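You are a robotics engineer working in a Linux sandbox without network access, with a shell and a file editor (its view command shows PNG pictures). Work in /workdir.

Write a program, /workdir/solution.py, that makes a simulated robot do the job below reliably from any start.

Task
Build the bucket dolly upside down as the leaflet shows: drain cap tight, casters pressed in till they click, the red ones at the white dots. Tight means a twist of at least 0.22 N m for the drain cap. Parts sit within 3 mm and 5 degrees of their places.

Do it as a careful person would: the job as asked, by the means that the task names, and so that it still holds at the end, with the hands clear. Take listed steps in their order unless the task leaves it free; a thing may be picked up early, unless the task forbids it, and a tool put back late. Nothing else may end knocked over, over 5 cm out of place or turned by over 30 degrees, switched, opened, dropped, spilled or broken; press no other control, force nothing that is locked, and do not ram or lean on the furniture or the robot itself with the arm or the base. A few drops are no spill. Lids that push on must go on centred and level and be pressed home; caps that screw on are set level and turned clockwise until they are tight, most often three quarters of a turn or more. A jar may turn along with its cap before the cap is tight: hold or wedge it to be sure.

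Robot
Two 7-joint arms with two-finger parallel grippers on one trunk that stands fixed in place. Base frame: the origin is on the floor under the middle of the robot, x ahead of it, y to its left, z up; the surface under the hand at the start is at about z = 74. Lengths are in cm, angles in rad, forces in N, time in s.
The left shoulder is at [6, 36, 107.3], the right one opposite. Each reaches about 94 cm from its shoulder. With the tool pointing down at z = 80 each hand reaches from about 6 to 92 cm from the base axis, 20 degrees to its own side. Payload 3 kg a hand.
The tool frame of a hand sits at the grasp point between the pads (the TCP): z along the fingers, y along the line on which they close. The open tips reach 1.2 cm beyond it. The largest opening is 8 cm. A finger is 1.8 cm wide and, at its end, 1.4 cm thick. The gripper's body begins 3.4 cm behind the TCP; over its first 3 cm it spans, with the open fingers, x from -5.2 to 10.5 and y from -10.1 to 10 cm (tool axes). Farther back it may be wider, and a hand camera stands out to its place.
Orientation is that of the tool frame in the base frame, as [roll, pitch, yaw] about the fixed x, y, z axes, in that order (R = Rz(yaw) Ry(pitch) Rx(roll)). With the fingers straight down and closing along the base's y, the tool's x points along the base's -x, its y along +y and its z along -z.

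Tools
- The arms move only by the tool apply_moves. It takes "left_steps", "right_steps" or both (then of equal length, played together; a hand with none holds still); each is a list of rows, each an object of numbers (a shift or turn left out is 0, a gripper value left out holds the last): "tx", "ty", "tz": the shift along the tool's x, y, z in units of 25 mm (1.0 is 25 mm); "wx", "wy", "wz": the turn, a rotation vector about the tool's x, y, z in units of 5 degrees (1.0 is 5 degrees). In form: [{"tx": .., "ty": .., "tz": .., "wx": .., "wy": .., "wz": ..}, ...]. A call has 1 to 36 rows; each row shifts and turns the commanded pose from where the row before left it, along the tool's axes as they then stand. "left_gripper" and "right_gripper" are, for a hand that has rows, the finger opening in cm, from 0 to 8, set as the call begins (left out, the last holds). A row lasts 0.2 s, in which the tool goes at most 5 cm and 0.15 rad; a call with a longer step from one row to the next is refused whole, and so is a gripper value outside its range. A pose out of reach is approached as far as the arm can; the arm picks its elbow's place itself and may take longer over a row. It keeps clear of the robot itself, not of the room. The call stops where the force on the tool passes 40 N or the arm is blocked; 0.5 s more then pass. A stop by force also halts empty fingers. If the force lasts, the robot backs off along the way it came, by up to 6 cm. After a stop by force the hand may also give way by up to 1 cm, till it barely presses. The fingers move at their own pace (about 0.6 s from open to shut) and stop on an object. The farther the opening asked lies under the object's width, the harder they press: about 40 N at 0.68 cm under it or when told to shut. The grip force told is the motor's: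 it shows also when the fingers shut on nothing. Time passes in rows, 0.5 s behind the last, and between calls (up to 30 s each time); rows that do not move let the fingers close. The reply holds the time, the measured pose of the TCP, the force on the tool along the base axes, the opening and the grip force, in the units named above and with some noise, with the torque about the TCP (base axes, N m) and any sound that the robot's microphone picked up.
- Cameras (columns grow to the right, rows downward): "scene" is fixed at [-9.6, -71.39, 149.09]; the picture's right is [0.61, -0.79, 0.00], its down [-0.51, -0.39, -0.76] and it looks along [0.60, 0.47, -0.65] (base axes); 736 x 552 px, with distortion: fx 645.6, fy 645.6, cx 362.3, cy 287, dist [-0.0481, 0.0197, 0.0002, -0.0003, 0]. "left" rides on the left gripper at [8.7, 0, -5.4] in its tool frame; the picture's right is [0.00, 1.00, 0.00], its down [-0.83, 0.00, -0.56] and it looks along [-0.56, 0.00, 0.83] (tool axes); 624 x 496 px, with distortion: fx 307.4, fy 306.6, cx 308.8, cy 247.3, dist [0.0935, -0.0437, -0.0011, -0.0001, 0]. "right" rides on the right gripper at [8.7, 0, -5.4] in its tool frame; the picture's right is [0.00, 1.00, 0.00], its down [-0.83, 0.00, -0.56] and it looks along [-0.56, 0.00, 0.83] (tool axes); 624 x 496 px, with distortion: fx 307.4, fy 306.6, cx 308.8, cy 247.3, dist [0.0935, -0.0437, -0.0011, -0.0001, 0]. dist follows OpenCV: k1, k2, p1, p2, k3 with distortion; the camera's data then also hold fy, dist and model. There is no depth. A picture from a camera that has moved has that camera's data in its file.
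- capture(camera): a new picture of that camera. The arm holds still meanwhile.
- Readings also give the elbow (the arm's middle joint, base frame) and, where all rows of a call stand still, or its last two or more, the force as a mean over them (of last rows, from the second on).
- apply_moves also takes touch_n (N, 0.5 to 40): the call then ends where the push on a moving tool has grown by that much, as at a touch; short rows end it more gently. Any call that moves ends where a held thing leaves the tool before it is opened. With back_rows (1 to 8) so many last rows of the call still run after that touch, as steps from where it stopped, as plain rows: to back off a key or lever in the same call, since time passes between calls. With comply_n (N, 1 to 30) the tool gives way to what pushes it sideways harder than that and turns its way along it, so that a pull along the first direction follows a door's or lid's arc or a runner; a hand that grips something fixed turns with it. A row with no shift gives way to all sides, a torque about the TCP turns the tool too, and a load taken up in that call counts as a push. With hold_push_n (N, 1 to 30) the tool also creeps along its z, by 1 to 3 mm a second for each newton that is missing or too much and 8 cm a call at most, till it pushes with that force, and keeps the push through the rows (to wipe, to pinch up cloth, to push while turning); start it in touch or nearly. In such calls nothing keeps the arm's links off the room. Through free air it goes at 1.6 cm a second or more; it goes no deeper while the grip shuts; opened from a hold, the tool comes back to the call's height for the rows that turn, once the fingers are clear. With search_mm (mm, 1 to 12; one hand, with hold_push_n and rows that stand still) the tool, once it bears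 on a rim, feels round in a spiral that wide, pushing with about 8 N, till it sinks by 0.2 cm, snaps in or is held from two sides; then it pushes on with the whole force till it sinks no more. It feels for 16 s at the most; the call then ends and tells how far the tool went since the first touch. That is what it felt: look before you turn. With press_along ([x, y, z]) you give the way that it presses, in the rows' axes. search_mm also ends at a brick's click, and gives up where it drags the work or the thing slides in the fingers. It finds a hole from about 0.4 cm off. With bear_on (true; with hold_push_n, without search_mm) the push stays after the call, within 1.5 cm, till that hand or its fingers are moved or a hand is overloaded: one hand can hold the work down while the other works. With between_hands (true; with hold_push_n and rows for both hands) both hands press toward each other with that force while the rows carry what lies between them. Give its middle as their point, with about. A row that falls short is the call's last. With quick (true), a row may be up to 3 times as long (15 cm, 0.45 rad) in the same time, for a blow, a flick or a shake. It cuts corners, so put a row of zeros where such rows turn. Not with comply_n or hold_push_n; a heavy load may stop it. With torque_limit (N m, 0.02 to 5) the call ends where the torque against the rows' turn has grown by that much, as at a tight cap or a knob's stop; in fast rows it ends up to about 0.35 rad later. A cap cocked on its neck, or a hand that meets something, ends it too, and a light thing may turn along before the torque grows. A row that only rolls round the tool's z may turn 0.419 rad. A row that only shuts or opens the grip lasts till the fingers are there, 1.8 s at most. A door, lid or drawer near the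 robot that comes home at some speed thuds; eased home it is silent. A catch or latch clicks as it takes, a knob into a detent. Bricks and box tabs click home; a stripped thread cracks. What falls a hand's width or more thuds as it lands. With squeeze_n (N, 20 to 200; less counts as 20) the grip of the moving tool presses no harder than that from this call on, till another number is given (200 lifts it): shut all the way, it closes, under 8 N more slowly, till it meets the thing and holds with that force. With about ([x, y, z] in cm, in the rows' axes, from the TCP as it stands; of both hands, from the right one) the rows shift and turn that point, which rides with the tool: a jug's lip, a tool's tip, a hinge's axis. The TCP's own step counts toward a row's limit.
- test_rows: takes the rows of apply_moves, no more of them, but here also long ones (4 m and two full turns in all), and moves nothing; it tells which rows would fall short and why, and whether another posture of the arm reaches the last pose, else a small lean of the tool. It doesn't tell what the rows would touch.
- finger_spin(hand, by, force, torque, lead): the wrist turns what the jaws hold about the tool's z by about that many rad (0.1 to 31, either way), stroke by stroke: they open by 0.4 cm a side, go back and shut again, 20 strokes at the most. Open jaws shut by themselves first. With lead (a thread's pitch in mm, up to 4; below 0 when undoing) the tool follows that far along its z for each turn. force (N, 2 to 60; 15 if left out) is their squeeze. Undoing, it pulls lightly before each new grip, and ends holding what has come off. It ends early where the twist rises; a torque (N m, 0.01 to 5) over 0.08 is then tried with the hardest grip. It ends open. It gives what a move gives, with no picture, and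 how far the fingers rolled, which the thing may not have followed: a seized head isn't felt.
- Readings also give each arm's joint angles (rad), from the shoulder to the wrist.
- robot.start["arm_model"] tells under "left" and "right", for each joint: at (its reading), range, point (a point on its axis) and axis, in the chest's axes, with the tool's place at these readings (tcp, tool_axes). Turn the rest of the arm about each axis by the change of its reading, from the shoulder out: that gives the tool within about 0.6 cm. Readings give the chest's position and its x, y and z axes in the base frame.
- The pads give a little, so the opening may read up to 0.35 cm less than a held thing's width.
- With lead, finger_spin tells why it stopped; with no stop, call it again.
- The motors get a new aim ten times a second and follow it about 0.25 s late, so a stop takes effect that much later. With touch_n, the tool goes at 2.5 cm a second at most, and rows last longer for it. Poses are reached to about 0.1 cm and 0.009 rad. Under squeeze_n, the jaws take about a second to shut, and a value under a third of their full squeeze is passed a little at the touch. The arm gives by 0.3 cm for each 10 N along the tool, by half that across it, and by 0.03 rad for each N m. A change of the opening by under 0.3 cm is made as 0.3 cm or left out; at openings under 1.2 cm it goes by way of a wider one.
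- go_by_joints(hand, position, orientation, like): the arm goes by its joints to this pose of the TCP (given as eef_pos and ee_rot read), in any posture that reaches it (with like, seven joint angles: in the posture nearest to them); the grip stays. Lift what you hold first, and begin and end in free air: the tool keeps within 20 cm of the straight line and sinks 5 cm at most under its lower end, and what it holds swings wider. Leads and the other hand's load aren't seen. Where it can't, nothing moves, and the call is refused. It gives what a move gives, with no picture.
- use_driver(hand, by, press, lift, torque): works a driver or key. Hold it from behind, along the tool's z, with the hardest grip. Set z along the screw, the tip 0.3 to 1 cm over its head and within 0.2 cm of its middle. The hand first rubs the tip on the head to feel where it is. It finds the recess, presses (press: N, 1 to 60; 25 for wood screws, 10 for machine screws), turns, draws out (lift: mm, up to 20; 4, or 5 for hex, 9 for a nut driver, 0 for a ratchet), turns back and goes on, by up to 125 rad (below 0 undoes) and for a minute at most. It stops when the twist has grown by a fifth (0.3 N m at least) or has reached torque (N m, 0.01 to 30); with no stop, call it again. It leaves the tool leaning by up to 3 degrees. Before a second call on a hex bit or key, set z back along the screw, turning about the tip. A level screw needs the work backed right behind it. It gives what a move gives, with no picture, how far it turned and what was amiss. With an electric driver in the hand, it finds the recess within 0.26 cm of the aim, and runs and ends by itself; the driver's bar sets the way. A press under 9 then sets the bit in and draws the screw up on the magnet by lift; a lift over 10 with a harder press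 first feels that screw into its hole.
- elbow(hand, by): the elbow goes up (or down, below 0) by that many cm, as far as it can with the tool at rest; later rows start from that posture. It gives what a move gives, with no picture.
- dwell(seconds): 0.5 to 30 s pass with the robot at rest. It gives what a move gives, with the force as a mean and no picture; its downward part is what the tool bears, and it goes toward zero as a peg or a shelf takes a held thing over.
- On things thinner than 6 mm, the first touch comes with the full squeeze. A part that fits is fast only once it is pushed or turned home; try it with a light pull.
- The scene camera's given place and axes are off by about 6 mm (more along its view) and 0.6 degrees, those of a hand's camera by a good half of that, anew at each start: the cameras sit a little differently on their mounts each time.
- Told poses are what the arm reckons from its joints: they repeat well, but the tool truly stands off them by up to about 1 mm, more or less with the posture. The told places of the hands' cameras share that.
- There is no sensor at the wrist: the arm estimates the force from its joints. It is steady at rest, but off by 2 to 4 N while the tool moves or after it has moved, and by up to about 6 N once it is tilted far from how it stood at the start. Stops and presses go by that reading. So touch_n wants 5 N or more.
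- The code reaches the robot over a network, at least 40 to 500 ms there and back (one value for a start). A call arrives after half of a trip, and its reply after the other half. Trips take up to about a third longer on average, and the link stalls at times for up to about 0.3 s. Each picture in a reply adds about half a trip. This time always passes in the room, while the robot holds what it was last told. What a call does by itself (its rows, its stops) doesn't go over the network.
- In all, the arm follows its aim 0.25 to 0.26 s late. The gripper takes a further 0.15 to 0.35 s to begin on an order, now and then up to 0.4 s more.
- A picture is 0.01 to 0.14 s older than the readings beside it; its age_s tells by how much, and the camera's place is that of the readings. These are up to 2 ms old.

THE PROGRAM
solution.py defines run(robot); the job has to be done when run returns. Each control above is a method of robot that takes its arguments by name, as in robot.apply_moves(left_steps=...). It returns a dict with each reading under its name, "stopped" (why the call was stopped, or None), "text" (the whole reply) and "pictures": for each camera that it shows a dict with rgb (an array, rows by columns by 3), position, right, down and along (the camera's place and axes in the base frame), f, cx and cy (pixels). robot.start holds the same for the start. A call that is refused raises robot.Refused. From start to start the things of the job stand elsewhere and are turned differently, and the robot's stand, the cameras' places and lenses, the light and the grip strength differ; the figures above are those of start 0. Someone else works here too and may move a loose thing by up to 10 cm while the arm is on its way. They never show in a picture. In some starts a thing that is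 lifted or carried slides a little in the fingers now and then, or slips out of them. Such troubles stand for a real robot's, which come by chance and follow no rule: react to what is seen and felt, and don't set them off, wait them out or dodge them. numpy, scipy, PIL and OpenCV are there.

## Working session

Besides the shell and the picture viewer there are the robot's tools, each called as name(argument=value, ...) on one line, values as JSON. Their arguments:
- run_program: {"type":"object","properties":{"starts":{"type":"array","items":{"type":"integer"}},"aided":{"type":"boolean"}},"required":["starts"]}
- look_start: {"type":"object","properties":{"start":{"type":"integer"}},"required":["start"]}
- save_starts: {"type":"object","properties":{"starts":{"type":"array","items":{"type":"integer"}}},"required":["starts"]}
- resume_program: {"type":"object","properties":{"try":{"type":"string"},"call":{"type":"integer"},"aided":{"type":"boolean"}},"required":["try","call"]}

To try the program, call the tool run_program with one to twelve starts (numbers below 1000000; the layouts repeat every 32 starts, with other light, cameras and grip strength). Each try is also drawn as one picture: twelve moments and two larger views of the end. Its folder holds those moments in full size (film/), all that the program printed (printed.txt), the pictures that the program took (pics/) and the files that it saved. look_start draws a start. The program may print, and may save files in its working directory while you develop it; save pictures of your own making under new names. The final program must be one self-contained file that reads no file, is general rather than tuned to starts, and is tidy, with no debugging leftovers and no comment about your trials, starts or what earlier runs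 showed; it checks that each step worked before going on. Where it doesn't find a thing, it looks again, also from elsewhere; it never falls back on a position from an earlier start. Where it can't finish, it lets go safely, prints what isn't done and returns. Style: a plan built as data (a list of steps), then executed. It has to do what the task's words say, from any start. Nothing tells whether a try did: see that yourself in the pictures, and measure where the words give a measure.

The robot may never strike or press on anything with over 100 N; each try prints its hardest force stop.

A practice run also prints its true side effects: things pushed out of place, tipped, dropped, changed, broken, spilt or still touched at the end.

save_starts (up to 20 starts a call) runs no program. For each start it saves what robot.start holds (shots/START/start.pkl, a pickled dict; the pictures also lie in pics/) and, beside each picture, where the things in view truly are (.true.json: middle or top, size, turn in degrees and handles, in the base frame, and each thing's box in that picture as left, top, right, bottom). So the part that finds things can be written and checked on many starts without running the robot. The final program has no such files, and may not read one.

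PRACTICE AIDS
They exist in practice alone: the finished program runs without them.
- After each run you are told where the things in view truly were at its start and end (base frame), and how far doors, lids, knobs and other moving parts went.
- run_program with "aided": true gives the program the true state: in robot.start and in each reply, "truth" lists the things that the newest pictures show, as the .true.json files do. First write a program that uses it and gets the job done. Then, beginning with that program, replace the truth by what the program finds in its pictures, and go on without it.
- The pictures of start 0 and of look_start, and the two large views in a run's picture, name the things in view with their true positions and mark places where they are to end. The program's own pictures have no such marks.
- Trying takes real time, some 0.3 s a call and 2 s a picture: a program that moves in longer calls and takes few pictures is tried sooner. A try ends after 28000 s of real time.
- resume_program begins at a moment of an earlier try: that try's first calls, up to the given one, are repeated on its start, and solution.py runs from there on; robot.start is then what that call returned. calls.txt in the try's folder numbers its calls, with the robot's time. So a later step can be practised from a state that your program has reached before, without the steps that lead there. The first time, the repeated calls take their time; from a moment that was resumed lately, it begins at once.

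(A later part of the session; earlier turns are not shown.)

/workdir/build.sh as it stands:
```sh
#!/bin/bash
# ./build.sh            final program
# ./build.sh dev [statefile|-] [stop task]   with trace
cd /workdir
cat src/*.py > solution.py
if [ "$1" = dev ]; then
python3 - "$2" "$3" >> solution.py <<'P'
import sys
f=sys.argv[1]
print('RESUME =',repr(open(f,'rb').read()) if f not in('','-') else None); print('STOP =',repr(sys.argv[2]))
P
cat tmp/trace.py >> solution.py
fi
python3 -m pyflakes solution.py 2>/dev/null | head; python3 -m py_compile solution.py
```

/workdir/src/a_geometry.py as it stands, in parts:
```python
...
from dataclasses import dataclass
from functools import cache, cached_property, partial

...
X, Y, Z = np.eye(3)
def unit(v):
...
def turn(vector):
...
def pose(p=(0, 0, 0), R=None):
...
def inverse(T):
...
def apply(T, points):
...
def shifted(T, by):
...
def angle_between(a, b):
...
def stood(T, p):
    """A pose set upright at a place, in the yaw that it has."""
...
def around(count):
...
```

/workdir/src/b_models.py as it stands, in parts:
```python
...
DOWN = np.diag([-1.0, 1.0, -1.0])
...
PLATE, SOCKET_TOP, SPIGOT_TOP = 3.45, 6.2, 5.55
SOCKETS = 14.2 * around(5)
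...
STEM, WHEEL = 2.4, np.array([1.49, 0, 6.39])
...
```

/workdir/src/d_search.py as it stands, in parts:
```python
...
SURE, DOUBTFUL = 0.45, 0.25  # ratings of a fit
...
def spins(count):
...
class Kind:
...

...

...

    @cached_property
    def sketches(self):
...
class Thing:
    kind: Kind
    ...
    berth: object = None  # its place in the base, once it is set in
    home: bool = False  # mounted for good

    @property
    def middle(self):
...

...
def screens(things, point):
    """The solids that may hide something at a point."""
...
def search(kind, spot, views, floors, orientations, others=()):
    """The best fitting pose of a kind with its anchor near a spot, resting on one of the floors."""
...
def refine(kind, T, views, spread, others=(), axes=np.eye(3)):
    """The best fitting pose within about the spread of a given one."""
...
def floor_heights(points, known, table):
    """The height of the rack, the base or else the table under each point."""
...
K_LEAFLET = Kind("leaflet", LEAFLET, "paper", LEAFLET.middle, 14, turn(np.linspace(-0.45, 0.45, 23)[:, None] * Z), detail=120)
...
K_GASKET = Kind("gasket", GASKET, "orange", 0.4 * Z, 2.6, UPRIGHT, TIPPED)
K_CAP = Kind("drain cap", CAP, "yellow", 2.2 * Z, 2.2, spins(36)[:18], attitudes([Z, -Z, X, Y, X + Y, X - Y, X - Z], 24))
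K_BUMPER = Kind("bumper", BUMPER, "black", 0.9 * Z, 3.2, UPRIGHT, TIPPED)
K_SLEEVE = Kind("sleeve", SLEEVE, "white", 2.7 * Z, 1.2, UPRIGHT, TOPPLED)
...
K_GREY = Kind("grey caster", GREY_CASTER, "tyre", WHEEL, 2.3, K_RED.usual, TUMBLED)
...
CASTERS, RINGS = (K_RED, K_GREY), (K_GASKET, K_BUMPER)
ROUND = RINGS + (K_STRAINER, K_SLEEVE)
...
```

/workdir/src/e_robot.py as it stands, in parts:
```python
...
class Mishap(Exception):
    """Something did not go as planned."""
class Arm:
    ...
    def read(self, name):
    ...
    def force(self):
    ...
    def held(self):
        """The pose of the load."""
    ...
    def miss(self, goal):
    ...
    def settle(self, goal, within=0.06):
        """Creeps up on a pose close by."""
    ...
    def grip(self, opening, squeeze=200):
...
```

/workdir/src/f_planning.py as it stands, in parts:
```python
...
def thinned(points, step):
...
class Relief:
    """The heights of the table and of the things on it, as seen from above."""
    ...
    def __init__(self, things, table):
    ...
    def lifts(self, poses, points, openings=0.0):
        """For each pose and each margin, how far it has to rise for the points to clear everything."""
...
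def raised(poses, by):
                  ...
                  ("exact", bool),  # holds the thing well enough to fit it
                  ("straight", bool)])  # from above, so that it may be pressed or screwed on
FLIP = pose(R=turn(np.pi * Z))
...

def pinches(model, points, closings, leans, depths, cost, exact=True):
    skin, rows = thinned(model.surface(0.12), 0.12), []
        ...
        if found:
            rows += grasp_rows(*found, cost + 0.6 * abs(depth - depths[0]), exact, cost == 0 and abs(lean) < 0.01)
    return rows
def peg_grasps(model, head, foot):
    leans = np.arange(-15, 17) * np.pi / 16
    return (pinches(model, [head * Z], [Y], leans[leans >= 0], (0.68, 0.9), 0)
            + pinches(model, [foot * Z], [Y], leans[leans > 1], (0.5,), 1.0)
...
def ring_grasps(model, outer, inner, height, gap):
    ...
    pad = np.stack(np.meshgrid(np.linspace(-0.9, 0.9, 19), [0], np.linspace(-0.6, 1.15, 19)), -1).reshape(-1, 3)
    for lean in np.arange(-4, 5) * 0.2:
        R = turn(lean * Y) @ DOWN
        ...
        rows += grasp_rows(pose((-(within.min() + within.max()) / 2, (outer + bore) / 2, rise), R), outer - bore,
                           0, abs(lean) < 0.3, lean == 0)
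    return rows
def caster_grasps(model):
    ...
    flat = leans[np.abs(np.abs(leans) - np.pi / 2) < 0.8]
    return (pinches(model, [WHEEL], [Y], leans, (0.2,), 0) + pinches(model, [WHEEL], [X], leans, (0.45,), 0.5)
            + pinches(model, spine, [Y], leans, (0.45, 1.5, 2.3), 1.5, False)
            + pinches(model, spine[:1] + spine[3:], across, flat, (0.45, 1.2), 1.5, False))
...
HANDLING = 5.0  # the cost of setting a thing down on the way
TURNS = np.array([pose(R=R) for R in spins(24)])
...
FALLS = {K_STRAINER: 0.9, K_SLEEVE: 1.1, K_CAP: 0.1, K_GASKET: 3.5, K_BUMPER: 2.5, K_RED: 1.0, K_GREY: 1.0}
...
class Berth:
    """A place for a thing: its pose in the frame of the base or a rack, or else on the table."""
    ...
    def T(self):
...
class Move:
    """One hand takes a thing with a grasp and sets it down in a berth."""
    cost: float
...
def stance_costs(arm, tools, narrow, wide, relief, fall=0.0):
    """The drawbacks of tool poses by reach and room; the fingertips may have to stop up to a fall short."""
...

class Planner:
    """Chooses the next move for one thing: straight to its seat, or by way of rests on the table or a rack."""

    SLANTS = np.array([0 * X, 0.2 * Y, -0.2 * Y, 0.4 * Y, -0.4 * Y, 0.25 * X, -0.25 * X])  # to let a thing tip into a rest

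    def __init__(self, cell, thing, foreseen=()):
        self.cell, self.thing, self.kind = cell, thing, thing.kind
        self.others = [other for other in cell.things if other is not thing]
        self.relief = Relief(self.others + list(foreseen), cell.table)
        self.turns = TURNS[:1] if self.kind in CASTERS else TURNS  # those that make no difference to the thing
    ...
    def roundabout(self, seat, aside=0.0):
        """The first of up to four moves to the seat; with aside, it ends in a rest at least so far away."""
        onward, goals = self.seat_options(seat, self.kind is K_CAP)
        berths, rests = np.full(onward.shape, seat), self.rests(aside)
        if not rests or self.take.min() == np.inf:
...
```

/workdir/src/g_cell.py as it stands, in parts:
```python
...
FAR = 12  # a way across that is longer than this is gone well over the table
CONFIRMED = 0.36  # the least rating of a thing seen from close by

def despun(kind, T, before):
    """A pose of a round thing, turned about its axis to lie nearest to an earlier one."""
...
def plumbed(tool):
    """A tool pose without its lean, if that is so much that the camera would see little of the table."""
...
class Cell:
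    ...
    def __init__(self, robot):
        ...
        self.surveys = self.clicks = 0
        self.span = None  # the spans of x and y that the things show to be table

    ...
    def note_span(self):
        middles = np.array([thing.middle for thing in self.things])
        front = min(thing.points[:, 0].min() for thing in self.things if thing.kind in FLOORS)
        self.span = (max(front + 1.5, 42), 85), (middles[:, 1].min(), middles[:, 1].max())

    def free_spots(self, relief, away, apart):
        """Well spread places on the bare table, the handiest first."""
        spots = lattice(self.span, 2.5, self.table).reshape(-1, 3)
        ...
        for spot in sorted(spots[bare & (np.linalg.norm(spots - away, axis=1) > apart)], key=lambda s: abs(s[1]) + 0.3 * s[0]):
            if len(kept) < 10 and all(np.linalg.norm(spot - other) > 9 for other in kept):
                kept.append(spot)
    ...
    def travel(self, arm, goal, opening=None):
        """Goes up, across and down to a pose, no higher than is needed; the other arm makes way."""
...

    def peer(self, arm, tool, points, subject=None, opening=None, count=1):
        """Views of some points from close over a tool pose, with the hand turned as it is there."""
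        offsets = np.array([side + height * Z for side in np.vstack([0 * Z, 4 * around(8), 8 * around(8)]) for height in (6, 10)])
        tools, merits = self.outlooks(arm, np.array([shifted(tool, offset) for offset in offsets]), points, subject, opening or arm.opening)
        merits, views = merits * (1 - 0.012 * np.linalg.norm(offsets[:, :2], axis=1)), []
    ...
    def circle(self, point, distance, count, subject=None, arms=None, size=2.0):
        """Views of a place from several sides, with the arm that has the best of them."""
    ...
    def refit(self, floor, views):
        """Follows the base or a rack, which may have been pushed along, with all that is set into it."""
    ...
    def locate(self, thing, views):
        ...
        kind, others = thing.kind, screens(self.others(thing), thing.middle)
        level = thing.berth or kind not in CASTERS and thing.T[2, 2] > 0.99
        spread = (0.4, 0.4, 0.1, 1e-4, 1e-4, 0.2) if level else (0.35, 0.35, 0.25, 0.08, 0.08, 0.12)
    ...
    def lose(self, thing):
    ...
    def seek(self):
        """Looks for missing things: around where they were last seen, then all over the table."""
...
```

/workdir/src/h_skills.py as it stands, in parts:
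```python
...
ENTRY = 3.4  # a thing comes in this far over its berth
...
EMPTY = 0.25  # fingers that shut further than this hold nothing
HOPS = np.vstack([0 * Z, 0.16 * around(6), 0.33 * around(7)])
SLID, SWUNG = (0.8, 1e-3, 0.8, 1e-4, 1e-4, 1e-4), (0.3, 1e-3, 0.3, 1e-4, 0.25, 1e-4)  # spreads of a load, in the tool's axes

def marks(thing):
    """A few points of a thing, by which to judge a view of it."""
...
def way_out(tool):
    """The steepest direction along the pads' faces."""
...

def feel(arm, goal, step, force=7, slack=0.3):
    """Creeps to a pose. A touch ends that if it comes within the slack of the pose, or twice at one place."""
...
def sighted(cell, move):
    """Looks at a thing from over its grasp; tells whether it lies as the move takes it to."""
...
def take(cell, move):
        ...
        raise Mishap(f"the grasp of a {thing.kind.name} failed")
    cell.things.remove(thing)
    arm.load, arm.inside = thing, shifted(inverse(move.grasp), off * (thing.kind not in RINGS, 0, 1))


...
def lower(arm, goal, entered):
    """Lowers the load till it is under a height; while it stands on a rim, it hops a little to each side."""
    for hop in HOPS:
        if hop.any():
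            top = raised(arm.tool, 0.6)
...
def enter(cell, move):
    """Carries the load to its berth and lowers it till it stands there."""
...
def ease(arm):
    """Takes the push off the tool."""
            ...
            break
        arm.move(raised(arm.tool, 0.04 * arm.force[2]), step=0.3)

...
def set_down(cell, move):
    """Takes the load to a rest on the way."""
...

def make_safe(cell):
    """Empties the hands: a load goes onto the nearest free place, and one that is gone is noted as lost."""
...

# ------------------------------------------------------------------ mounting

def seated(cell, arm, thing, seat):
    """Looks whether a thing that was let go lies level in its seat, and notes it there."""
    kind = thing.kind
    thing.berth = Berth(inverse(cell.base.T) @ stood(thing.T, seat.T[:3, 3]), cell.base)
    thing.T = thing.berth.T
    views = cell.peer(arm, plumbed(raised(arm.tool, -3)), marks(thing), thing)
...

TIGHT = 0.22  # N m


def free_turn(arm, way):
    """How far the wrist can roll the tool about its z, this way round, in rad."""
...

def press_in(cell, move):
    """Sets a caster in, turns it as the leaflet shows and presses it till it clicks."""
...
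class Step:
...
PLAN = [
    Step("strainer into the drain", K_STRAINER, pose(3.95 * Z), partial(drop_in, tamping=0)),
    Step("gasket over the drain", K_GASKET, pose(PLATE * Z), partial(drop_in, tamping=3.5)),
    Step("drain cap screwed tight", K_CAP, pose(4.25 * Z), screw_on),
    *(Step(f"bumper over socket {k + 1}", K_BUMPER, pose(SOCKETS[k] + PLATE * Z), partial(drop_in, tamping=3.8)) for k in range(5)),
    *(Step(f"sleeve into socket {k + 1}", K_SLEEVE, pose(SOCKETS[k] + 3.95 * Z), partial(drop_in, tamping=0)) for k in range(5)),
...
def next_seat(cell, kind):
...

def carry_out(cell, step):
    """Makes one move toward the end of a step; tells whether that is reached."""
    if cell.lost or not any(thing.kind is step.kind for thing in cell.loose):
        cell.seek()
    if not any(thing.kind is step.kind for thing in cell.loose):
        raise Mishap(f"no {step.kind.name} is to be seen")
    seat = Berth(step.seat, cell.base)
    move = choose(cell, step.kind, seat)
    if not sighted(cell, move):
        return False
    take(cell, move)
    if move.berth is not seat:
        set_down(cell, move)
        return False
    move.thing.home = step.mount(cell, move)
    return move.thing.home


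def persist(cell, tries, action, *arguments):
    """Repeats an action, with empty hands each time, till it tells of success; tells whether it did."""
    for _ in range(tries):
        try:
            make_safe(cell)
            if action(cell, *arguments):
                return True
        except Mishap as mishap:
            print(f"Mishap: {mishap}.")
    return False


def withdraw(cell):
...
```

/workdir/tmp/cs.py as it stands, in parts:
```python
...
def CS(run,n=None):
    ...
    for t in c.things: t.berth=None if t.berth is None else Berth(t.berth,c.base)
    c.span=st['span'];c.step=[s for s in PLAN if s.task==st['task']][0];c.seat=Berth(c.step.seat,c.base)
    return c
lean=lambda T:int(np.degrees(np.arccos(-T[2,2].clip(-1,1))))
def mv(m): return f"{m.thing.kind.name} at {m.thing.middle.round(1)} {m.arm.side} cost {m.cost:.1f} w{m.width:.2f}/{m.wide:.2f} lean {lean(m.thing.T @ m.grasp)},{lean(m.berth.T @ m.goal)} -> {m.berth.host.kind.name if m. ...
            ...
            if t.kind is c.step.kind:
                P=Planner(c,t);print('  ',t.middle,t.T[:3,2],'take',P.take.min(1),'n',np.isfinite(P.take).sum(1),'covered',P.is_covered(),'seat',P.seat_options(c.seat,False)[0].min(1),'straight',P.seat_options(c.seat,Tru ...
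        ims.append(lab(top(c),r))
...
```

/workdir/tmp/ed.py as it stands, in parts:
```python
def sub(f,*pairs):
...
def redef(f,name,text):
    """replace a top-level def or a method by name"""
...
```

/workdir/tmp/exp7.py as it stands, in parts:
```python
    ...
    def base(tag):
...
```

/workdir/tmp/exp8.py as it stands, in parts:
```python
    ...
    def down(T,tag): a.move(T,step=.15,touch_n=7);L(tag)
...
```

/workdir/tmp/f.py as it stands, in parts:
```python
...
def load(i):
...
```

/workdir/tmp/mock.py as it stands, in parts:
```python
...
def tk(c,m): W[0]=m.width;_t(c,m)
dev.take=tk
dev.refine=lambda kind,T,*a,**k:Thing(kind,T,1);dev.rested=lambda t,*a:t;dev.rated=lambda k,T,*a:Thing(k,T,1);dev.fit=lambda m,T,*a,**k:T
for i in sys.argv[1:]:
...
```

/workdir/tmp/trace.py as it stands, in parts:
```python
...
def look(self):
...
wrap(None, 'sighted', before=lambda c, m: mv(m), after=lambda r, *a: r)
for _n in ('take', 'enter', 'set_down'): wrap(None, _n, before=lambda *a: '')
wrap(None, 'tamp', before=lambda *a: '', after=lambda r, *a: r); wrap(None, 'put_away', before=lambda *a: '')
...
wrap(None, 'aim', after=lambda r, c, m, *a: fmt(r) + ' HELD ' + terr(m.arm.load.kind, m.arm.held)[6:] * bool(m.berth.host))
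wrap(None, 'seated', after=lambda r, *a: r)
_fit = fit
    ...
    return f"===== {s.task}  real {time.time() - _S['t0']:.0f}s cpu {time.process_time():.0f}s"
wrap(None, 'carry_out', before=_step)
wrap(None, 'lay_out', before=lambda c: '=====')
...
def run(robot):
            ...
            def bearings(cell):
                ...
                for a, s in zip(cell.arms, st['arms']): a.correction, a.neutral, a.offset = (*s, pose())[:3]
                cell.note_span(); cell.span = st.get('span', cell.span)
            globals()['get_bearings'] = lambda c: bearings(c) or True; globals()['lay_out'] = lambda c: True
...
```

View /workdir/tmp/a.png

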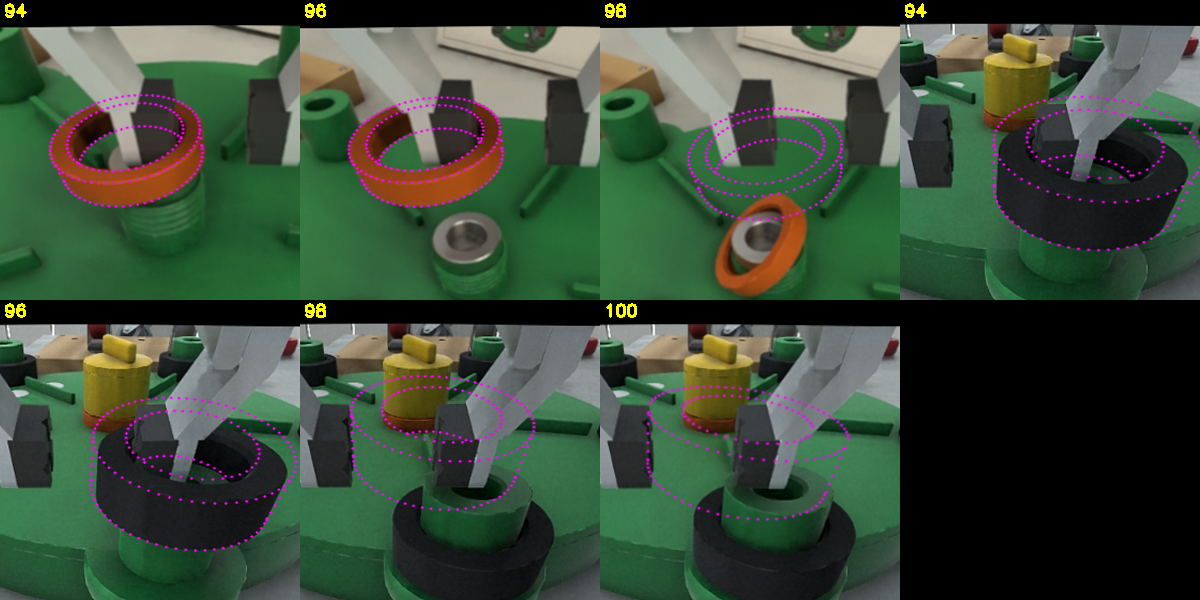

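```bash
cd /workdir && cat > tmp/hop.py <<'P'
import re,glob,sys,numpy as np
for f in sorted(sum((glob.glob(f'runs/{p}*/log.txt') for p in sys.argv[1:]),[])):
    L=open(f).read().split('\n');cur=None
    for i,l in enumerate(L):
        m=re.search(r'sighted: (.*?) at .* (left|right) cost .* w([\d.]+)/.* lean (\d+),(\d+) -> (\w+)',l)
        if m: cur=m.groups()
        m=re.search(r'aim = \[(.*?)\] up\[(.*?)\] yaw([-\d.]+)',l)
        if m and cur and cur[5]!='table':
            g=np.array(eval(m.group(1)));yaw=np.radians(float(m.group(3)));P=[]
            for k in L[i+1:]:
                if '. ' not in k[:12] or 'squeeze' in k: break
                if 'touch_n' in k: P.append(np.array(eval(re.search(r' p(\[.*?\])',k).group(1))))
            if len(P)>3:
                d=P[-1]-g;print(f[5:16],l.split()[0],*cur,'touches',len(P),'across %.2f closing %.2f dz %.2f'%(d[0]*np.cos(yaw)+d[1]*np.sin(yaw),-d[0]*np.sin(yaw)+d[1]*np.cos(yaw),d[2]))
P
python3 tmp/hop.py 020 022 024
```

```text
020_start0/ 315 sleeve left 2.49 0 0 base touches 8 across 0.14 closing -0.02 dz 0.13
020_start1/ 238 bumper right 1.19 11 11 base touches 5 across -0.21 closing -0.06 dz 2.10
020_start1/ 421 grey caster left 3.00 32 0 base touches 27 across -0.17 closing 0.13 dz 2.57
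020_start1/ 467 grey caster left 3.00 32 0 base touches 27 across -0.22 closing 0.23 dz 2.94
020_start3/ 191 bumper left 1.15 0 0 base touches 5 across 0.02 closing -0.19 dz 2.04
020_start3/ 256 sleeve right 2.49 0 0 base touches 11 across 0.15 closing 0.13 dz 0.29
020_start3/ 466 grey caster right 5.00 45 45 base touches 19 across -0.51 closing -0.01 dz 0.97
022_start4/ 224 bumper left 1.19 11 11 base touches 5 across 0.10 closing -0.06 dz 2.11
022_start5/ 436 grey caster left 3.00 7 0 base touches 28 across -0.47 closing -0.22 dz 2.16
022_start5/ 482 grey caster left 3.00 7 0 base touches 28 across -0.44 closing -0.21 dz 2.17
022_start8/ 223 bumper right 1.19 11 11 base touches 9 across -0.15 closing 0.08 dz 2.15
022_start8/ 312 sleeve right 2.49 11 11 base touches 10 across -0.19 closing 0.05 dz 0.36
022_start8/ 341 sleeve left 2.49 0 0 base touches 5 across -0.15 closing -0.11 dz 0.13
022_start8/ 365 sleeve right 2.49 0 0 base touches 9 across 0.10 closing 0.01 dz 0.18
022_start8/ 411 sleeve right 2.49 11 11 base touches 9 across -0.00 closing -0.18 dz 0.37
022_start9/ 587 grey caster left 5.00 45 44 base touches 28 across -0.26 closing -0.10 dz 2.68
022_start9/ 634 grey caster left 5.00 45 44 base touches 6 across 0.09 closing -0.01 dz 1.06
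024_start10 184 bumper right 1.19 11 11 base touches 9 across -0.01 closing -0.13 dz 2.02
024_start10 388 red caster right 5.00 45 45 base touches 28 across 0.10 closing 0.21 dz 2.46
024_start10 433 red caster right 5.00 45 45 base touches 13 across -0.06 closing -0.06 dz 0.80
024_start11 245 bumper right 1.19 11 11 base touches 9 across 0.10 closing 0.02 dz 2.12
024_start11 273 bumper right 1.19 11 11 base touches 7 across 0.05 closing 0.01 dz 2.08
024_start11 323 sleeve right 2.49 11 11 base touches 9 across -0.01 closing -0.16 dz 0.35
024_start11 581 grey caster left 5.00 45 45 base touches 12 across -0.16 closing 0.18 dz 0.34
024_start12 327 sleeve right 2.49 0 0 base touches 9 across 0.10 closing -0.13 dz 0.16
024_start13 176 bumper right 1.19 11 11 base touches 7 across 0.01 closing -0.10 dz 2.15
024_start14 451 red caster right 5.00 45 44 base touches 28 across 0.29 closing 0.05 dz 2.43
024_start14 496 red caster right 5.00 45 44 base touches 24 across -0.14 closing -0.37 dz 0.87
024_start15 271 sleeve right 2.49 0 0 base touches 8 across -0.04 closing -0.12 dz 0.13
024_start15 312 sleeve left 2.49 0 0 base touches 5 across -0.15 closing -0.07 dz 0.20
024_start15 619 grey caster right 5.00 45 44 base touches 11 across 0.14 closing 0.11 dz 0.40
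```

```bash
cd /workdir && cp -r src tmp/src_before_ctx9 && cat > tmp/e1.py <<'P'
import sys; sys.path.insert(0,'tmp')
from ed import *
# ---- planning
sub('f',
'''                  ("straight", bool)])  # from above, so that it may be pressed or screwed on''',
'''                  ("straight", bool)])  # steep enough to press or screw it on''',
'''def pinches(model, points, closings, leans, depths, cost, exact=True):''',
'''def pinches(model, points, closings, leans, depths, cost, exact=True, steep=0.0):''',
'''exact, cost == 0 and abs(lean) < 0.01)''','''exact, abs(lean) < steep)''',
'''pinches(model, [head * Z], [Y], leans[leans >= 0], (0.68, 0.9), 0)''','''pinches(model, [head * Z], [Y], leans[leans >= 0], (0.68, 0.9), 0, steep=0.01)''',
'''    for lean in np.arange(-4, 5) * 0.2:''','''    for lean in (0, 0.15, -0.15, 0.3, -0.3, 0.45, -0.45, 0.6, -0.6, 0.8, -0.8):''',
'''                           0, abs(lean) < 0.3, lean == 0)''','''                           0, abs(lean) < 0.5, False)''',
'''    return (pinches(model, [WHEEL], [Y], leans, (0.2,), 0) + pinches(model, [WHEEL], [X], leans, (0.45,), 0.5)
''','''    return (pinches(model, [WHEEL], [Y], leans, (0.2,), 0, steep=0.55) + pinches(model, [WHEEL], [X], leans, (0.45,), 0.5, steep=0.55)
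''',
'''    """One hand takes a thing with a grasp and sets it down in a berth."""''',
'''    """One hand takes a thing with a grasp and sets it down in a berth; with no width, it draws the thing there."""''',
'''

class Planner:''','''

def poking(point):
    """Tool poses, plumb and leaning, in which the fingertips' lowest edge stands on a point."""
    turns = np.concatenate([spins(24) @ turn(lean * Y) @ DOWN for lean in (0, 0.25, -0.25, 0.5, -0.5)])
    return np.array([pose(point - R @ (-0.9 * np.sign(round(R[2, 0], 3)), 0, 1.15), R) for R in turns])


class Planner:''',
'''    def __init__(self, cell, thing, foreseen=()):''','''    def __init__(self, cell, thing, foreseen=(), ignored=()):''',
'''if other is not thing]
        self.relief''','''if other is not thing and other not in ignored]
        self.relief''',
'''        onward, goals = self.seat_options(seat, self.kind is K_CAP)
''','''        onward, goals = self.seat_options(seat)
''')
redef('f','options','''
    def stances(self, T, local, fall=0.0):
        """For each arm, the costs of holding the thing at T with rows of tool poses, one for each grasp."""
        narrow, wide = np.tile(self.grasps.width, len(local)), np.tile(self.grasps.wide, len(local))
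        tools = (T @ local).reshape(-1, 4, 4)
        return np.array([stance_costs(arm, tools, narrow, wide, self.relief, fall).reshape(len(local), -1) for arm in self.cell.arms])

    def options(self, T, turns, fall=0.0, charges=0.0, slants=SLANTS[:1]):
        """For each arm and grasp: the least cost of holding the thing at T, and the tool in the thing's frame."""
        local = np.concatenate([turns[:, None] @ self.grasps.tool @ pose(R=turn(slant)) for slant in slants])
        costs = self.stances(T, local, fall) + charges + np.repeat(8 * np.linalg.norm(slants, axis=1), len(turns))[:, None]
        return costs.min(1), local[costs.argmin(1), np.arange(len(self.grasps))]

    def swivels(self, seat):
        """For each arm, each yaw of a caster in its socket and each grasp: the cost of turning it home and pressing it."""
        costs = self.stances(seat.T, TURNS[:, None] @ self.grasps.tool) + np.where(self.grasps.straight, 0, np.inf)
        onward = np.maximum(np.maximum.accumulate(costs[:, ::-1], 1)[:, ::-1], costs[:, :1])
        return np.minimum(np.maximum.accumulate(costs, 1), onward)
''')
redef('f','seat_options','''
    def seat_options(self, seat):
        """A caster is pressed in the yaw of its seat; one that is set in otherwise has to be taken once more."""
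        charges = np.tile(np.where(self.grasps.straight if self.kind is K_CAP else self.grasps.exact, 0, np.inf), (len(TURNS), 1))
        if self.kind in CASTERS:
            charges += 0.5 * HANDLING + (self.swivels(seat) + self.grasps.cost).min((0, 2))[:, None]
            charges[0, self.grasps.straight] = 0
        return self.options(seat.T, TURNS, FALLS[self.kind], charges)
''')
redef('f','direct','''
    def direct(self, seat):
        onward, goals = self.seat_options(seat)
        if self.thing.berth and self.kind in CASTERS:
            onward = self.swivels(seat)[:, np.argmax((seat.T @ TURNS)[:, :3, 0] @ self.thing.T[:3, 0])]
            goals = np.broadcast_to(self.grasps.tool, goals.shape)
        return self.best(onward, np.full(onward.shape, seat), goals)
''')
s=open('src/f_planning.py').read().rstrip('\n')
s+='''

    def dragging(self):
        """The move that draws a thing which cannot be gripped toward more room, under the shut fingertips."""
        thing, ways, (low, high) = self.thing, 4.5 * around(16), np.array(self.cell.span).T
        slides = np.array([shifted(thing.T, share * way) for way in ways for share in (0.25, 0.5, 0.75, 1)])
        crowding = self.relief.lifts(slides, self.kind.model.points).clip(0, 3).reshape(len(ways), -1).mean(1)
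        ends = (thing.middle + ways)[:, :2]
        crowding += 0.3 * np.linalg.norm(ends - ends.clip(low, high), axis=1)
        points = thing.points[self.relief.lifts(np.array([pose(point) for point in thing.points]), 0 * Z[None])[:, 0] < 0]
        tops = thinned(points[points[:, 2] > points[:, 2].max(initial=0) - 0.15], 0.6)
        tops = sorted(tops, key=lambda top: np.linalg.norm(top - thing.middle))[:12] or [thing.middle]
        tools = np.concatenate([poking(top) @ pose(side * Y) for top in tops for side in (0, 0.9, -0.9)])
        shut, moves = np.zeros(len(tools)), []
        for arm, k in itertools.product(self.cell.arms, np.argsort(crowding)[:3]):
            costs = sum(stance_costs(arm, pose(share * ways[k]) @ tools, shut, shut, self.relief) for share in (0, 0.5, 1)) / 3
            costs += np.linalg.norm((apply(pose(), tools[:, :3, 3]) + 1.15 * tools[:, :3, 2] - thing.middle)[:, :2], axis=1) / 3
            grasp = inverse(thing.T) @ tools[costs.argmin()]
            moves.append(Move(costs.min() + 8 * crowding[k], arm, thing, grasp, 0, 0, False, False, Berth(shifted(thing.T, ways[k])), grasp))
        return min(moves, key=lambda move: move.cost)
'''
s=s.replace("apply(pose(), tools[:, :3, 3])","tools[:, :3, 3]")
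open('src/f_planning.py','w').write(s)
sub('d','''    home: bool = False  # mounted for good
''','''    home: bool = False  # mounted for good
    tamped: int = 0  # how often it was pressed down where it hangs
''')
# ---- cell
sub('g','''        self.span = (max(front + 1.5, 42), 85), (middles[:, 1].min(), middles[:, 1].max())''',
'''        across = np.r_[[thing.middle[1] for thing in self.things], self.base.middle[1] + np.array([-ELBOW_ROOM, ELBOW_ROOM])]
        self.span = (max(front + 1.5, 42), 85), (across.min(), across.max())''',
'''        middles = np.array([thing.middle for thing in self.things])
''','',
'''CONFIRMED = 0.36''','''ELBOW_ROOM = 46  # the table reaches at least this far to each side of the base
CONFIRMED = 0.36''',
'''        self.span = None  # the spans of x and y that the things show to be table''','''        self.span = None  # the spans of x and y that are known to be table''',
'''    def peer(self, arm, tool, points, subject=None, opening=None, count=1):
        """Views of some points from close over a tool pose, with the hand turned as it is there."""
''','''    def peer(self, arm, tool, points, subject=None, opening=None, count=1):
        """Views of some points from close over a tool pose, with the hand turned as it is there."""
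        fingers = arm.opening if opening is None else opening
''','points, subject, opening or arm.opening)','points, subject, fingers)')
# ---- skills
sub('h','''HOPS = np.vstack([0 * Z, 0.16 * around(6), 0.33 * around(7)])
''','''HOPS = np.vstack([0 * Z, 0.16 * around(6), 0.33 * around(9)])  # across the fingers' closing, and along it
LONG_HOPS = np.vstack([HOPS[:7] * (1.3, 1.3, 1), [(x, 0, 0) for x in (0.45, -0.45, 0.7, -0.7)], 0.36 * around(8)[[1, 2, 3, 5, 6, 7]] * (1.3, 1, 1),
                       [(x, y, 0) for x in (0.6, -0.6) for y in (0.2, -0.2)]])  # for a caster, which may have swung
''',
'''    for hop in HOPS:
''','''    closing = unit(goal[:3, 1] * (1, 1, 0))
    for hop in (LONG_HOPS if arm.load.kind in CASTERS else HOPS) @ np.array([np.cross(closing, Z), closing, Z]):
''',
'''    cell.things.remove(thing)
    arm.load, arm.inside = thing,''','''    cell.things.remove(thing)
    thing.tamped = 0
    arm.load, arm.inside = thing,''')
redef('h','let_go','''
def clings(arm, thing):
    """Whether a thing that should have fallen is still seen up at the fingers."""
    return refine(thing.kind, thing.T, [arm.look()], (0.3, 0.3, 0.15, 0.05, 0.05, 0.1)).rating > CONFIRMED / 2


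def let_go(cell, arm, opening, falls=False):
    thing, thing.T = arm.load, arm.held
    cell.things.append(thing)
    arm.load = None
    arm.grip(opening)
    for _ in range(6):
        if not (falls and clings(arm, thing)):
            break
        arm.move(raised(arm.tool, 0.3), arm.tool, arm.tool)
    arm.move(shifted(arm.tool, 3.5 * way_out(arm.tool)), step=0.8)
''')
sub('h','''def make_safe(cell):''','''def draw_out(cell, move):
    """Draws a thing over the table under the shut fingertips; it is looked for anew afterwards."""
    arm, thing = move.arm, move.thing
    tool, way = thing.T @ move.grasp, (move.berth.T - thing.T)[:3, 3]
    cell.travel(arm, raised(tool, ENTRY), 0)
    arm.settle(raised(tool, ENTRY), 0.1)
    feel(arm, raised(tool, -0.4), 0.1, 6, 0.7)
    arm.failures.append((tool, 2))
    cell.lose(thing)
    pressed = raised(arm.tool, -0.2)
    arm.move(pressed, shifted(pressed, way), step=0.25, touch_n=22)
    arm.move(raised(arm.tool, ENTRY), step=0.5)


def make_safe(cell):''')
redef('h','seated','''
def on_seat(thing, seat):
    """Whether a thing stands in a seat or hangs around it, so that it only has to go down."""
    off, upright = (1.3, 0.7) if thing.kind in RINGS else (0.45, 0.96)
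    return np.linalg.norm((thing.T - seat.T)[:2, 3]) < off and thing.T[2, 2] > upright


def seated(cell, arm, thing, seat):
    """Looks whether a thing lies level in its seat, in doubt from more sides; notes where it is."""
    kind = thing.kind
    thing.berth = Berth(inverse(cell.base.T) @ stood(thing.T, seat.T[:3, 3]), cell.base)
    thing.T = thing.berth.T
    views = cell.peer(arm, plumbed(raised(arm.tool, -3)), marks(thing), thing)
    for more, least in ((0, CONFIRMED), (2, DOUBTFUL)):
        views += cell.circle(thing.middle, 18, more, thing, [arm]) if more else []
        cell.refit(cell.base, views)
        others = screens(cell.others(thing), thing.middle)
        found = max((refine(kind, raised(thing.T, height), views, (0.3, 0.3, 0.4, 0.15, 0.15, 0.2), others) for height in (0, 1.4)),
                    key=lambda found: found.rating)
        if found.rating > least and np.linalg.norm(found.middle - thing.middle) < 0.4 and found.T[2, 2] > 0.99:
            return True
    thing.T, thing.berth = despun(kind, found.T, thing.T), None
    if found.rating < CONFIRMED:
        cell.lose(thing)
    return False
''')
redef('h','tamp','''
def tamp(cell, thing, seat):
    """Presses a thing that hangs in its seat down with the fingertips, one on its high side; tells whether it is home."""
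    tools = poking(seat.T[:3, 3] + (thing.kind.model.points[:, 2].max() + 0.15) * Z)
    relief, openings = Relief(cell.others(thing), cell.table), np.full(len(tools), TAMPING.get(thing.kind, 0))
    costs = np.array([stance_costs(arm, tools, openings, openings, relief, 3.0) + 0.02 * arm.miss(seat.T) for arm in cell.arms])
    costs -= 3 * (tools[:, :3, 1] @ unit(thing.T[:3, 2] * (1, 1, 0))) ** 2
    side, best = np.unravel_index(costs.argmin(), costs.shape)
    arm, goal = cell.arms[side], tools[best]
    if costs.min() == np.inf:
        raise Mishap(f"there is no way to press the {thing.kind.name} down")
    thing.tamped += 1
    cell.travel(arm, raised(goal, ENTRY + 0.5), openings[0])
    arm.settle(raised(goal, ENTRY + 0.5))
    feel(arm, raised(goal, -0.5), 0.15, 22, 0.7)
    arm.move(raised(arm.tool, ENTRY), step=0.8)
    arm.failures.append((goal, 2))
    return seated(cell, arm, thing, seat)
''')
redef('h','drop_in','''
def drop_in(cell, move):
    """Mounts a thing that only has to lie in or around its seat."""
    arm, thing = move.arm, move.thing
    enter(cell, move)
    arm.move(raised(arm.tool, 0.1))
    if thing.kind in RINGS:
        let_go(cell, arm, max(1.25, move.width + 0.45), falls=True)
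    else:
        let_go(cell, arm, move.wide)
    return seated(cell, arm, thing, move.berth)
''')
sub('h','''# ------------------------------------------------------------------ mounting

''','''# ------------------------------------------------------------------ mounting

TAMPING = {K_GASKET: 3.5, K_BUMPER: 3.8}  # the opening at which the fingertips meet a ring's wall
TIGHT = 0.22  # N m


''','''TIGHT = 0.22  # N m


def free_turn''','def free_turn',
'partial(drop_in, tamping=0)),\n    Step("gasket','drop_in),\n    Step("gasket','partial(drop_in, tamping=3.5)','drop_in','partial(drop_in, tamping=3.8)','drop_in','partial(drop_in, tamping=0)','drop_in')
sub('a','cached_property, partial','cached_property')
redef('h','press_in','''
def swivel(cell, arm, seat):
    """Turns a caster about its stem into the yaw of its seat, the way round that the arm has room for."""
    foot, off = np.r_[seat.T[:2, 3], arm.held[2, 3] + 0.15], seat.T[:3, :3].T @ arm.held[:3, 0]
    relief, openings, ways = Relief(cell.things, cell.table), np.full(24, arm.opening), []
    for angle in np.arctan2(off[1], off[0]) % (2 * np.pi) - np.array([0, 2 * np.pi]):
        way = np.array([pose(foot, R @ seat.T[:3, :3]) for R in turn(np.linspace(angle, 0, 24)[:, None] * Z)]) @ inverse(arm.inside)
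        cost = stance_costs(arm, way, openings, openings, relief).clip(0, 20).mean() + 0.5 * abs(angle)
        ways.append((cost, way[::-1][::max(1, int(2 / (abs(angle) + 0.1)))][::-1]))
    arm.move(*min(ways, key=lambda way: way[0])[1], step=1.0, touch_n=15)
    feel(arm, seat.T @ inverse(arm.inside), 0.1)


def press_in(cell, move):
    """Sets a caster in, turns it as the leaflet shows and presses it till it clicks."""
    arm, thing, seat, clicks = move.arm, move.thing, move.berth, cell.clicks
    if thing.berth:
        swivel(cell, arm, seat)
    else:
        enter(cell, move)
    thing.berth = Berth(inverse(cell.base.T) @ stood(arm.held, seat.T[:3, 3] + 0.25 * Z), cell.base)
    if not move.straight or angle_between(arm.held[:3, 0] * (1, 1, 0), seat.T[:3, 0]) > 0.2:
        ease(arm)
        let_go(cell, arm, move.wide)
        return False
    for step in (0.05,) * 9 + (0.25,):
        if cell.clicks > clicks or arm.move(shifted(arm.tool, -5 * step * yielding(arm.tool)), step=step):
            break
    ease(arm)
    let_go(cell, arm, move.wide)
    if cell.clicks == clicks:
        arm.failures.append((thing.T @ move.grasp, np.inf))
        raise Mishap(f"a {thing.kind.name} did not click")
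    thing.berth = seat
    return True
''')
sub('h','''def feel(arm,''','''def yielding(tool):
    """The way in which the arm gives to a push from below, being twice as soft along the tool as across it."""
    return (Z + tool[2, 2] * tool[:3, 2]) / 2


def feel(arm,''',
'''        arm.move(raised(arm.tool, 0.04 * arm.force[2]), step=0.3)''','''        arm.move(shifted(arm.tool, 0.04 * arm.force[2] * yielding(arm.tool)), step=0.3)''')
redef('h','choose','''
def cheapest(moves):
    return min((move for move in moves if move.cost < np.inf), key=lambda move: move.cost, default=None)


def move_aside(cell, thing):
    return cheapest([Planner(cell, thing).roundabout(next_seat(cell, thing.kind), 10)])


def is_slotted(cell, thing):
    """Whether a thing stands in a hole of the base or a rack."""
    return thing.berth or thing.T[2, 2] > 0.95 and thing.T[2, 3] < floor_heights(thing.T[None, :3, 3], cell.things, cell.table)[0] - 0.5


def choose(cell, kind, seat):
    """The next move toward getting a thing of this kind into a seat; whatever lies on the seat comes first."""
    things = [thing for thing in cell.loose if np.linalg.norm((thing.middle - seat.T[:3, 3])[:2]) < 5 and thing.middle[2] > cell.table + PLATE]
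    if any(thing.kind is not kind for thing in things):
        return cheapest(filter(None, (move_aside(cell, thing) for thing in things))) or cheapest([Planner(cell, things[0]).dragging()])
    planners = [Planner(cell, thing) for thing in things or cell.loose if thing.kind is kind]
    move = cheapest(planner.direct(seat) for planner in planners)
    if not move or move.cost > HANDLING * (1 + (kind in CASTERS)) and not move.thing.berth:
        move = cheapest(planner.roundabout(seat, 10 * bool(planner.thing.berth)) for planner in planners)
    for thing in [] if move else [planner.thing for planner in planners]:
        near = sorted((other for other in cell.loose if other is not thing), key=lambda other: np.linalg.norm(other.middle - thing.middle))
        near = [other for other in near if np.linalg.norm([thing.middle, seat.T[:3, 3]] - other.middle, axis=1).min() < 14]
        if not move and near and Planner(cell, thing, ignored=near).roundabout(seat).cost < np.inf:
            move = next(filter(None, (move_aside(cell, other) for other in near)), None)
    return move or cheapest(planner.dragging() for planner in planners if not is_slotted(cell, planner.thing))
''')
redef('h','carry_out','''
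def carry_out(cell, step):
    """Makes one move toward the end of a step; tells whether that is reached."""
    if cell.lost or not any(thing.kind is step.kind for thing in cell.loose):
        cell.seek()
    things, seat = [thing for thing in cell.loose if thing.kind is step.kind], Berth(step.seat, cell.base)
    if not things:
        raise Mishap(f"no {step.kind.name} is to be seen")
    for thing in things:
        if on_seat(thing, seat):
            thing.berth = Berth(inverse(cell.base.T) @ thing.T, cell.base)
            if thing.kind in ROUND and (thing.tamped < 3 or not choose(cell, step.kind, seat)):
                thing.home = tamp(cell, thing, seat)
                return thing.home
    move = choose(cell, step.kind, seat)
    if not move:
        cell.lose(things[0])
        raise Mishap(f"there is no way to take a {step.kind.name}")
    if not sighted(cell, move):
        return False
    if not move.width:
        draw_out(cell, move)
        return False
    take(cell, move)
    if move.berth is not seat:
        set_down(cell, move)
        return False
    move.thing.home = step.mount(cell, move)
    return move.thing.home
''')
sub('g','''        level = thing.berth or kind not in CASTERS and thing.T[2, 2] > 0.99''','''        level = thing.berth and kind not in RINGS or kind not in CASTERS and thing.T[2, 2] > 0.99''')
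sub('tmp/trace.py',"'enter', 'set_down')","'enter', 'set_down', 'draw_out', 'swivel')","wrap(None, 'seated',","wrap(None, 'clings', after=lambda r, *a: r); wrap(None, 'seated',")
sub('tmp/cs.py',"P.seat_options(c.seat,False)[0].min(1),'straight',P.seat_options(c.seat,True)[0].min(1),","P.seat_options(c.seat)[0].min(1),","c.span=st['span'];","c.note_span();")
P
python3 tmp/e1.py && ./build.sh && cat > tmp/t1.py <<'P'
import sys; sys.path.insert(0,'/workdir/tmp')
from cs import *
for r,n in (('024_start10',470),('024_start12',364),('024_start13',198),('024_start14',570)):
    c=CS(r,n);t0=time.time();m=choose(c,c.step.kind,c.seat);print(r,c.step.task,m and mv(m),m and m.straight,round(time.time()-t0,1))
    if m and not m.width: print(m.thing.T@m.grasp,m.thing.T)
P
OMP_NUM_THREADS=1 python3 tmp/t1.py
```

```text
024_start10 red caster into socket 4 red caster at [85.9 30.2 75.5] left cost 7.5 w0.00/0.00 lean 14,14 -> table [87.6 30.3 75.5] False 5.6
[[-0.94 -0.26  0.24 85.65]
 [-0.25  0.97  0.06 30.14]
 [-0.25  0.   -0.97 78.21]
 [ 0.    0.    0.    1.  ]] [[-1.   -0.   -0.03 87.59]
 [-0.03  0.    1.   25.8 ]
 [-0.    1.   -0.   75.5 ]
 [ 0.    0.    0.    1.  ]]
024_start12 sleeve into socket 5 sleeve at [66.9 -9.4 75.1] right cost 2.0 w0.00/0.00 lean 0,0 -> table [ 69.2 -13.8  74.8] False 0.7
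[[-1.   -0.    0.   67.43]
 [ 0.    1.   -0.   -9.74]
 [ 0.    0.   -1.   77.66]
 [ 0.    0.    0.    1.  ]] [[  0.15   0.8    0.58  66.03]
 [ -0.33  -0.51   0.8  -10.59]
 [  0.93  -0.31   0.19  74.82]
 [  0.     0.     0.     1.  ]]
024_start13 bumper over socket 1 None None 0.1
024_start14 grey caster into socket 1 grey caster at [77.1  1.4 83.4] right cost 2.3 w3.00/4.30 lean 14,14 -> base [78.2  0.8 78.6] True 2.7
```

```bash
cd /workdir && OMP_NUM_THREADS=1 python3 tmp/cs.py 024_start10 && cat > tmp/t2.py <<'P'
import sys; sys.path.insert(0,'/workdir/tmp')
from cs import *
import json
B=[]
for i in range(32):
    for f in glob.glob(f'/workdir/shots/{i}/**/*.true.json',recursive=True):
        t=json.load(open(f)); t=t if isinstance(t,list) else t.get('things',t)
        b=[x for x in t if 'base' in x['name']]
        if b: B.append((i,*b[0]['centre'][:2])); break
print(B)
c=CS('024_start13',198)
for bx,by in ((63.5,0),(68.5,0),(70,0),(68.5,5)):
    c.base.T=pose((bx,by,74));c.things=[t for t in c.things if t.kind is not K_LEAFLET]
    for t in c.things:
        if t.berth: t.T=t.berth.T
    for kind in (K_BUMPER,K_SLEEVE,K_GREY):
        t=[t for t in c.loose if t.kind is kind and not t.berth][0];seat=Berth([s for s in PLAN if s.kind is kind][0].seat,c.base)
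        P=Planner(c,t,ignored=[t for t in c.things if t.berth and not t.home]);co,g=P.seat_options(seat);i=np.unravel_index(co.argmin(),co.shape)
        print(bx,by,kind.name,'seat',co.min(1),np.isfinite(co).sum(1),'lean',lean(seat.T@g[i]),'w',round(P.grasps.width[i[1]],2),P.swivels(seat).min((0,2)) if kind is K_GREY else '')
    tools=poking(c.base.T[:3,3]+SOCKETS[0]+5.1*Z);w=np.full(len(tools),3.8)
    print('  tamp',[np.sort(stance_costs(a,tools,w,w,Relief([c.base],74),3.))[[0,5,10]] for a in c.arms])
P
OMP_NUM_THREADS=1 python3 tmp/t2.py
```

```text
024_start10 red caster into socket 4 [ 56.71 -14.55  78.55] ((np.float64(54.89590241862945), 85), (np.float64(-52.178602939955404), np.float64(39.821397060044596)))
   [85.91 30.2  75.5 ] [-0.03  1.   -0.  ] take [2.34  inf] n [48  0] covered False seat [0.27 0.19] rests 152
[]
63.5 0 bumper seat [1.44 1.44] [28 28] lean 0 w 1.15 
63.5 0 sleeve seat [0.69 0.69] [42 48] lean 11 w 2.49 
63.5 0 grey caster seat [0.85 0.84] [56 56] lean 15 w 5.0 [0.84 0.84 0.84 0.84 0.85 0.94 1.37 1.37 1.37 2.21 5.81  inf  inf  inf 5.97 1.16 0.87 0.87 0.86 0.85 0.85 0.85 0.85 0.85]
  tamp [array([0.81, 1.37, 1.47]), array([0.81, 1.37, 1.47])]
68.5 0 bumper seat [2.48 2.48] [16 16] lean 25 w 1.22 
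68.5 0 sleeve seat [1.36 1.36] [24 26] lean 22 w 2.49 
68.5 0 grey caster seat [1.76 1.78] [32 40] lean 29 w 5.0 [1.76 2.23 2.23 2.23 2.23 6.09  inf  inf  inf  inf  inf  inf  inf  inf  inf  inf  inf  inf 4.47 2.37 2.37 2.37 2.01 1.78]
  tamp [array([1.73, 2.63, 4.9 ]), array([1.73, 2.63, 4.9 ])]
70 0 bumper seat [2.61 2.61] [8 8] lean 25 w 1.22 
70 0 sleeve seat [2.09 2.09] [24 24] lean 22 w 2.49 
70 0 grey caster seat [2.06 1.76] [24 20] lean 29 w 5.0 [1.76 1.91 1.91 1.91 3.96  inf  inf  inf  inf  inf  inf  inf  inf  inf  inf  inf  inf  inf  inf 2.91 2.06 2.06 2.06 1.86]
  tamp [array([2.4 , 3.11,  inf]), array([2.4 , 3.11,  inf])]
68.5 5 bumper seat [1.95 3.34] [24  8] lean 17 w 1.21 
68.5 5 sleeve seat [1.35 2.59] [32 26] lean 11 w 2.49 
68.5 5 grey caster seat [1.23 1.88] [46 24] lean 15 w 5.0 [1.23 1.84 1.88 2.24 5.7  5.93 5.93 5.93 5.93 5.93  inf  inf  inf  inf  inf  inf  inf  inf 3.12 1.23 1.23 1.23 1.23 1.23]
  tamp [array([1.91, 2.24, 2.34]), array([3.25, 5.83,  inf])]
```

```bash
cd /workdir && python3 - <<'P'
import sys; sys.path.insert(0,'tmp')
from ed import *
sub('g','''ELBOW_ROOM = 46  # the table reaches at least this far to each side of the base''','''ELBOW_ROOM = 52  # the table reaches well beyond this to each side of the base''',
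'''        """Well spread places on the bare table, the handiest first."""''','''        """Well spread places on the bare table, the handiest on each side."""''',
'''            if len(kept) < 10 and all(np.linalg.norm(spot - other) > 9 for other in kept):''',
'''            if sum(other[1] * spot[1] > 0 for other in kept) < 5 and all(np.linalg.norm(spot - other) > 9 for other in kept):''')
sub('f','''        crowding += 0.3 * np.linalg.norm(ends - ends.clip(low, high), axis=1)
''','''        crowding += 0.3 * np.linalg.norm(ends - ends.clip(low, high), axis=1) + 0.01 * np.linalg.norm(ends - (low + high) / 2, axis=1)
''')
P
./build.sh; OMP_NUM_THREADS=1 python3 tmp/t1.py; python3 - <<'P'
import sys; sys.path.insert(0,'/workdir/tmp')
from cs import *
c=CS('024_start10',470);print(np.array(c.free_spots(Relief(c.things,74),np.zeros(3),0))[:,:2].tolist())
P
cat runs/024_start10/log.txt | grep -c . ; sed -i "s/dev.take=tk/dev.take=tk;dev.clings=lambda *a:False/; s/dev.refine=lambda kind,T,\*a,\*\*k:Thing(kind,T,1)/dev.refine=lambda kind,T,*a,**k:Thing(kind,T,1)/" tmp/mock.py; OMP_NUM_THREADS=1 python3 tmp/mock.py 0 1 2 3
```

```text
024_start10 red caster into socket 4 red caster at [85.9 30.2 75.5] left cost 17.4 w6.35/7.65 lean 15,15 -> table [88.5 36.2 75.5] False 5.6
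024_start12 sleeve into socket 5 sleeve at [66.9 -9.4 75.1] right cost 3.3 w0.00/0.00 lean 0,0 -> table [ 70.5 -10.6  74.8] False 0.7
[[-1.   -0.    0.   67.43]
 [ 0.    1.   -0.   -9.74]
 [ 0.    0.   -1.   77.66]
 [ 0.    0.    0.    1.  ]] [[  0.15   0.8    0.58  66.03]
 [ -0.33  -0.51   0.8  -10.59]
 [  0.93  -0.31   0.19  74.82]
 [  0.     0.     0.     1.  ]]
024_start13 bumper over socket 1 None None 0.1
024_start14 grey caster into socket 1 grey caster at [77.1  1.4 83.4] right cost 2.3 w3.00/4.30 lean 14,14 -> base [78.2  0.8 78.6] True 3.4
[[84.89590241862945, 6.821397060044596], [84.89590241862945, -18.178602939955404], [54.89590241862945, -38.178602939955404], [54.89590241862945, 39.321397060044596], [64.89590241862945, -38.178602939955404], [64.89590241862945, 39.321397060044596], [74.89590241862945, -38.178602939955404], [74.89590241862945, 39.321397060044596], [59.89590241862945, -45.678602939955404], [84.89590241862945, 41.821397060044596]]
815
The dolly is built.
0 383 59.7862868309021
The dolly is built.
1 372 45.12439513206482
The dolly is built.
2 353 42.044575929641724
The dolly is built.
3 385 40.62786602973938
```

```bash
cd /workdir && sed -i "s/cell.note_span(); cell.span = st.get('span', cell.span)/cell.note_span()/" tmp/trace.py && ./build.sh dev runs/024_start12/state0364.pkl "red caster"
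```

```text
(no output)
```

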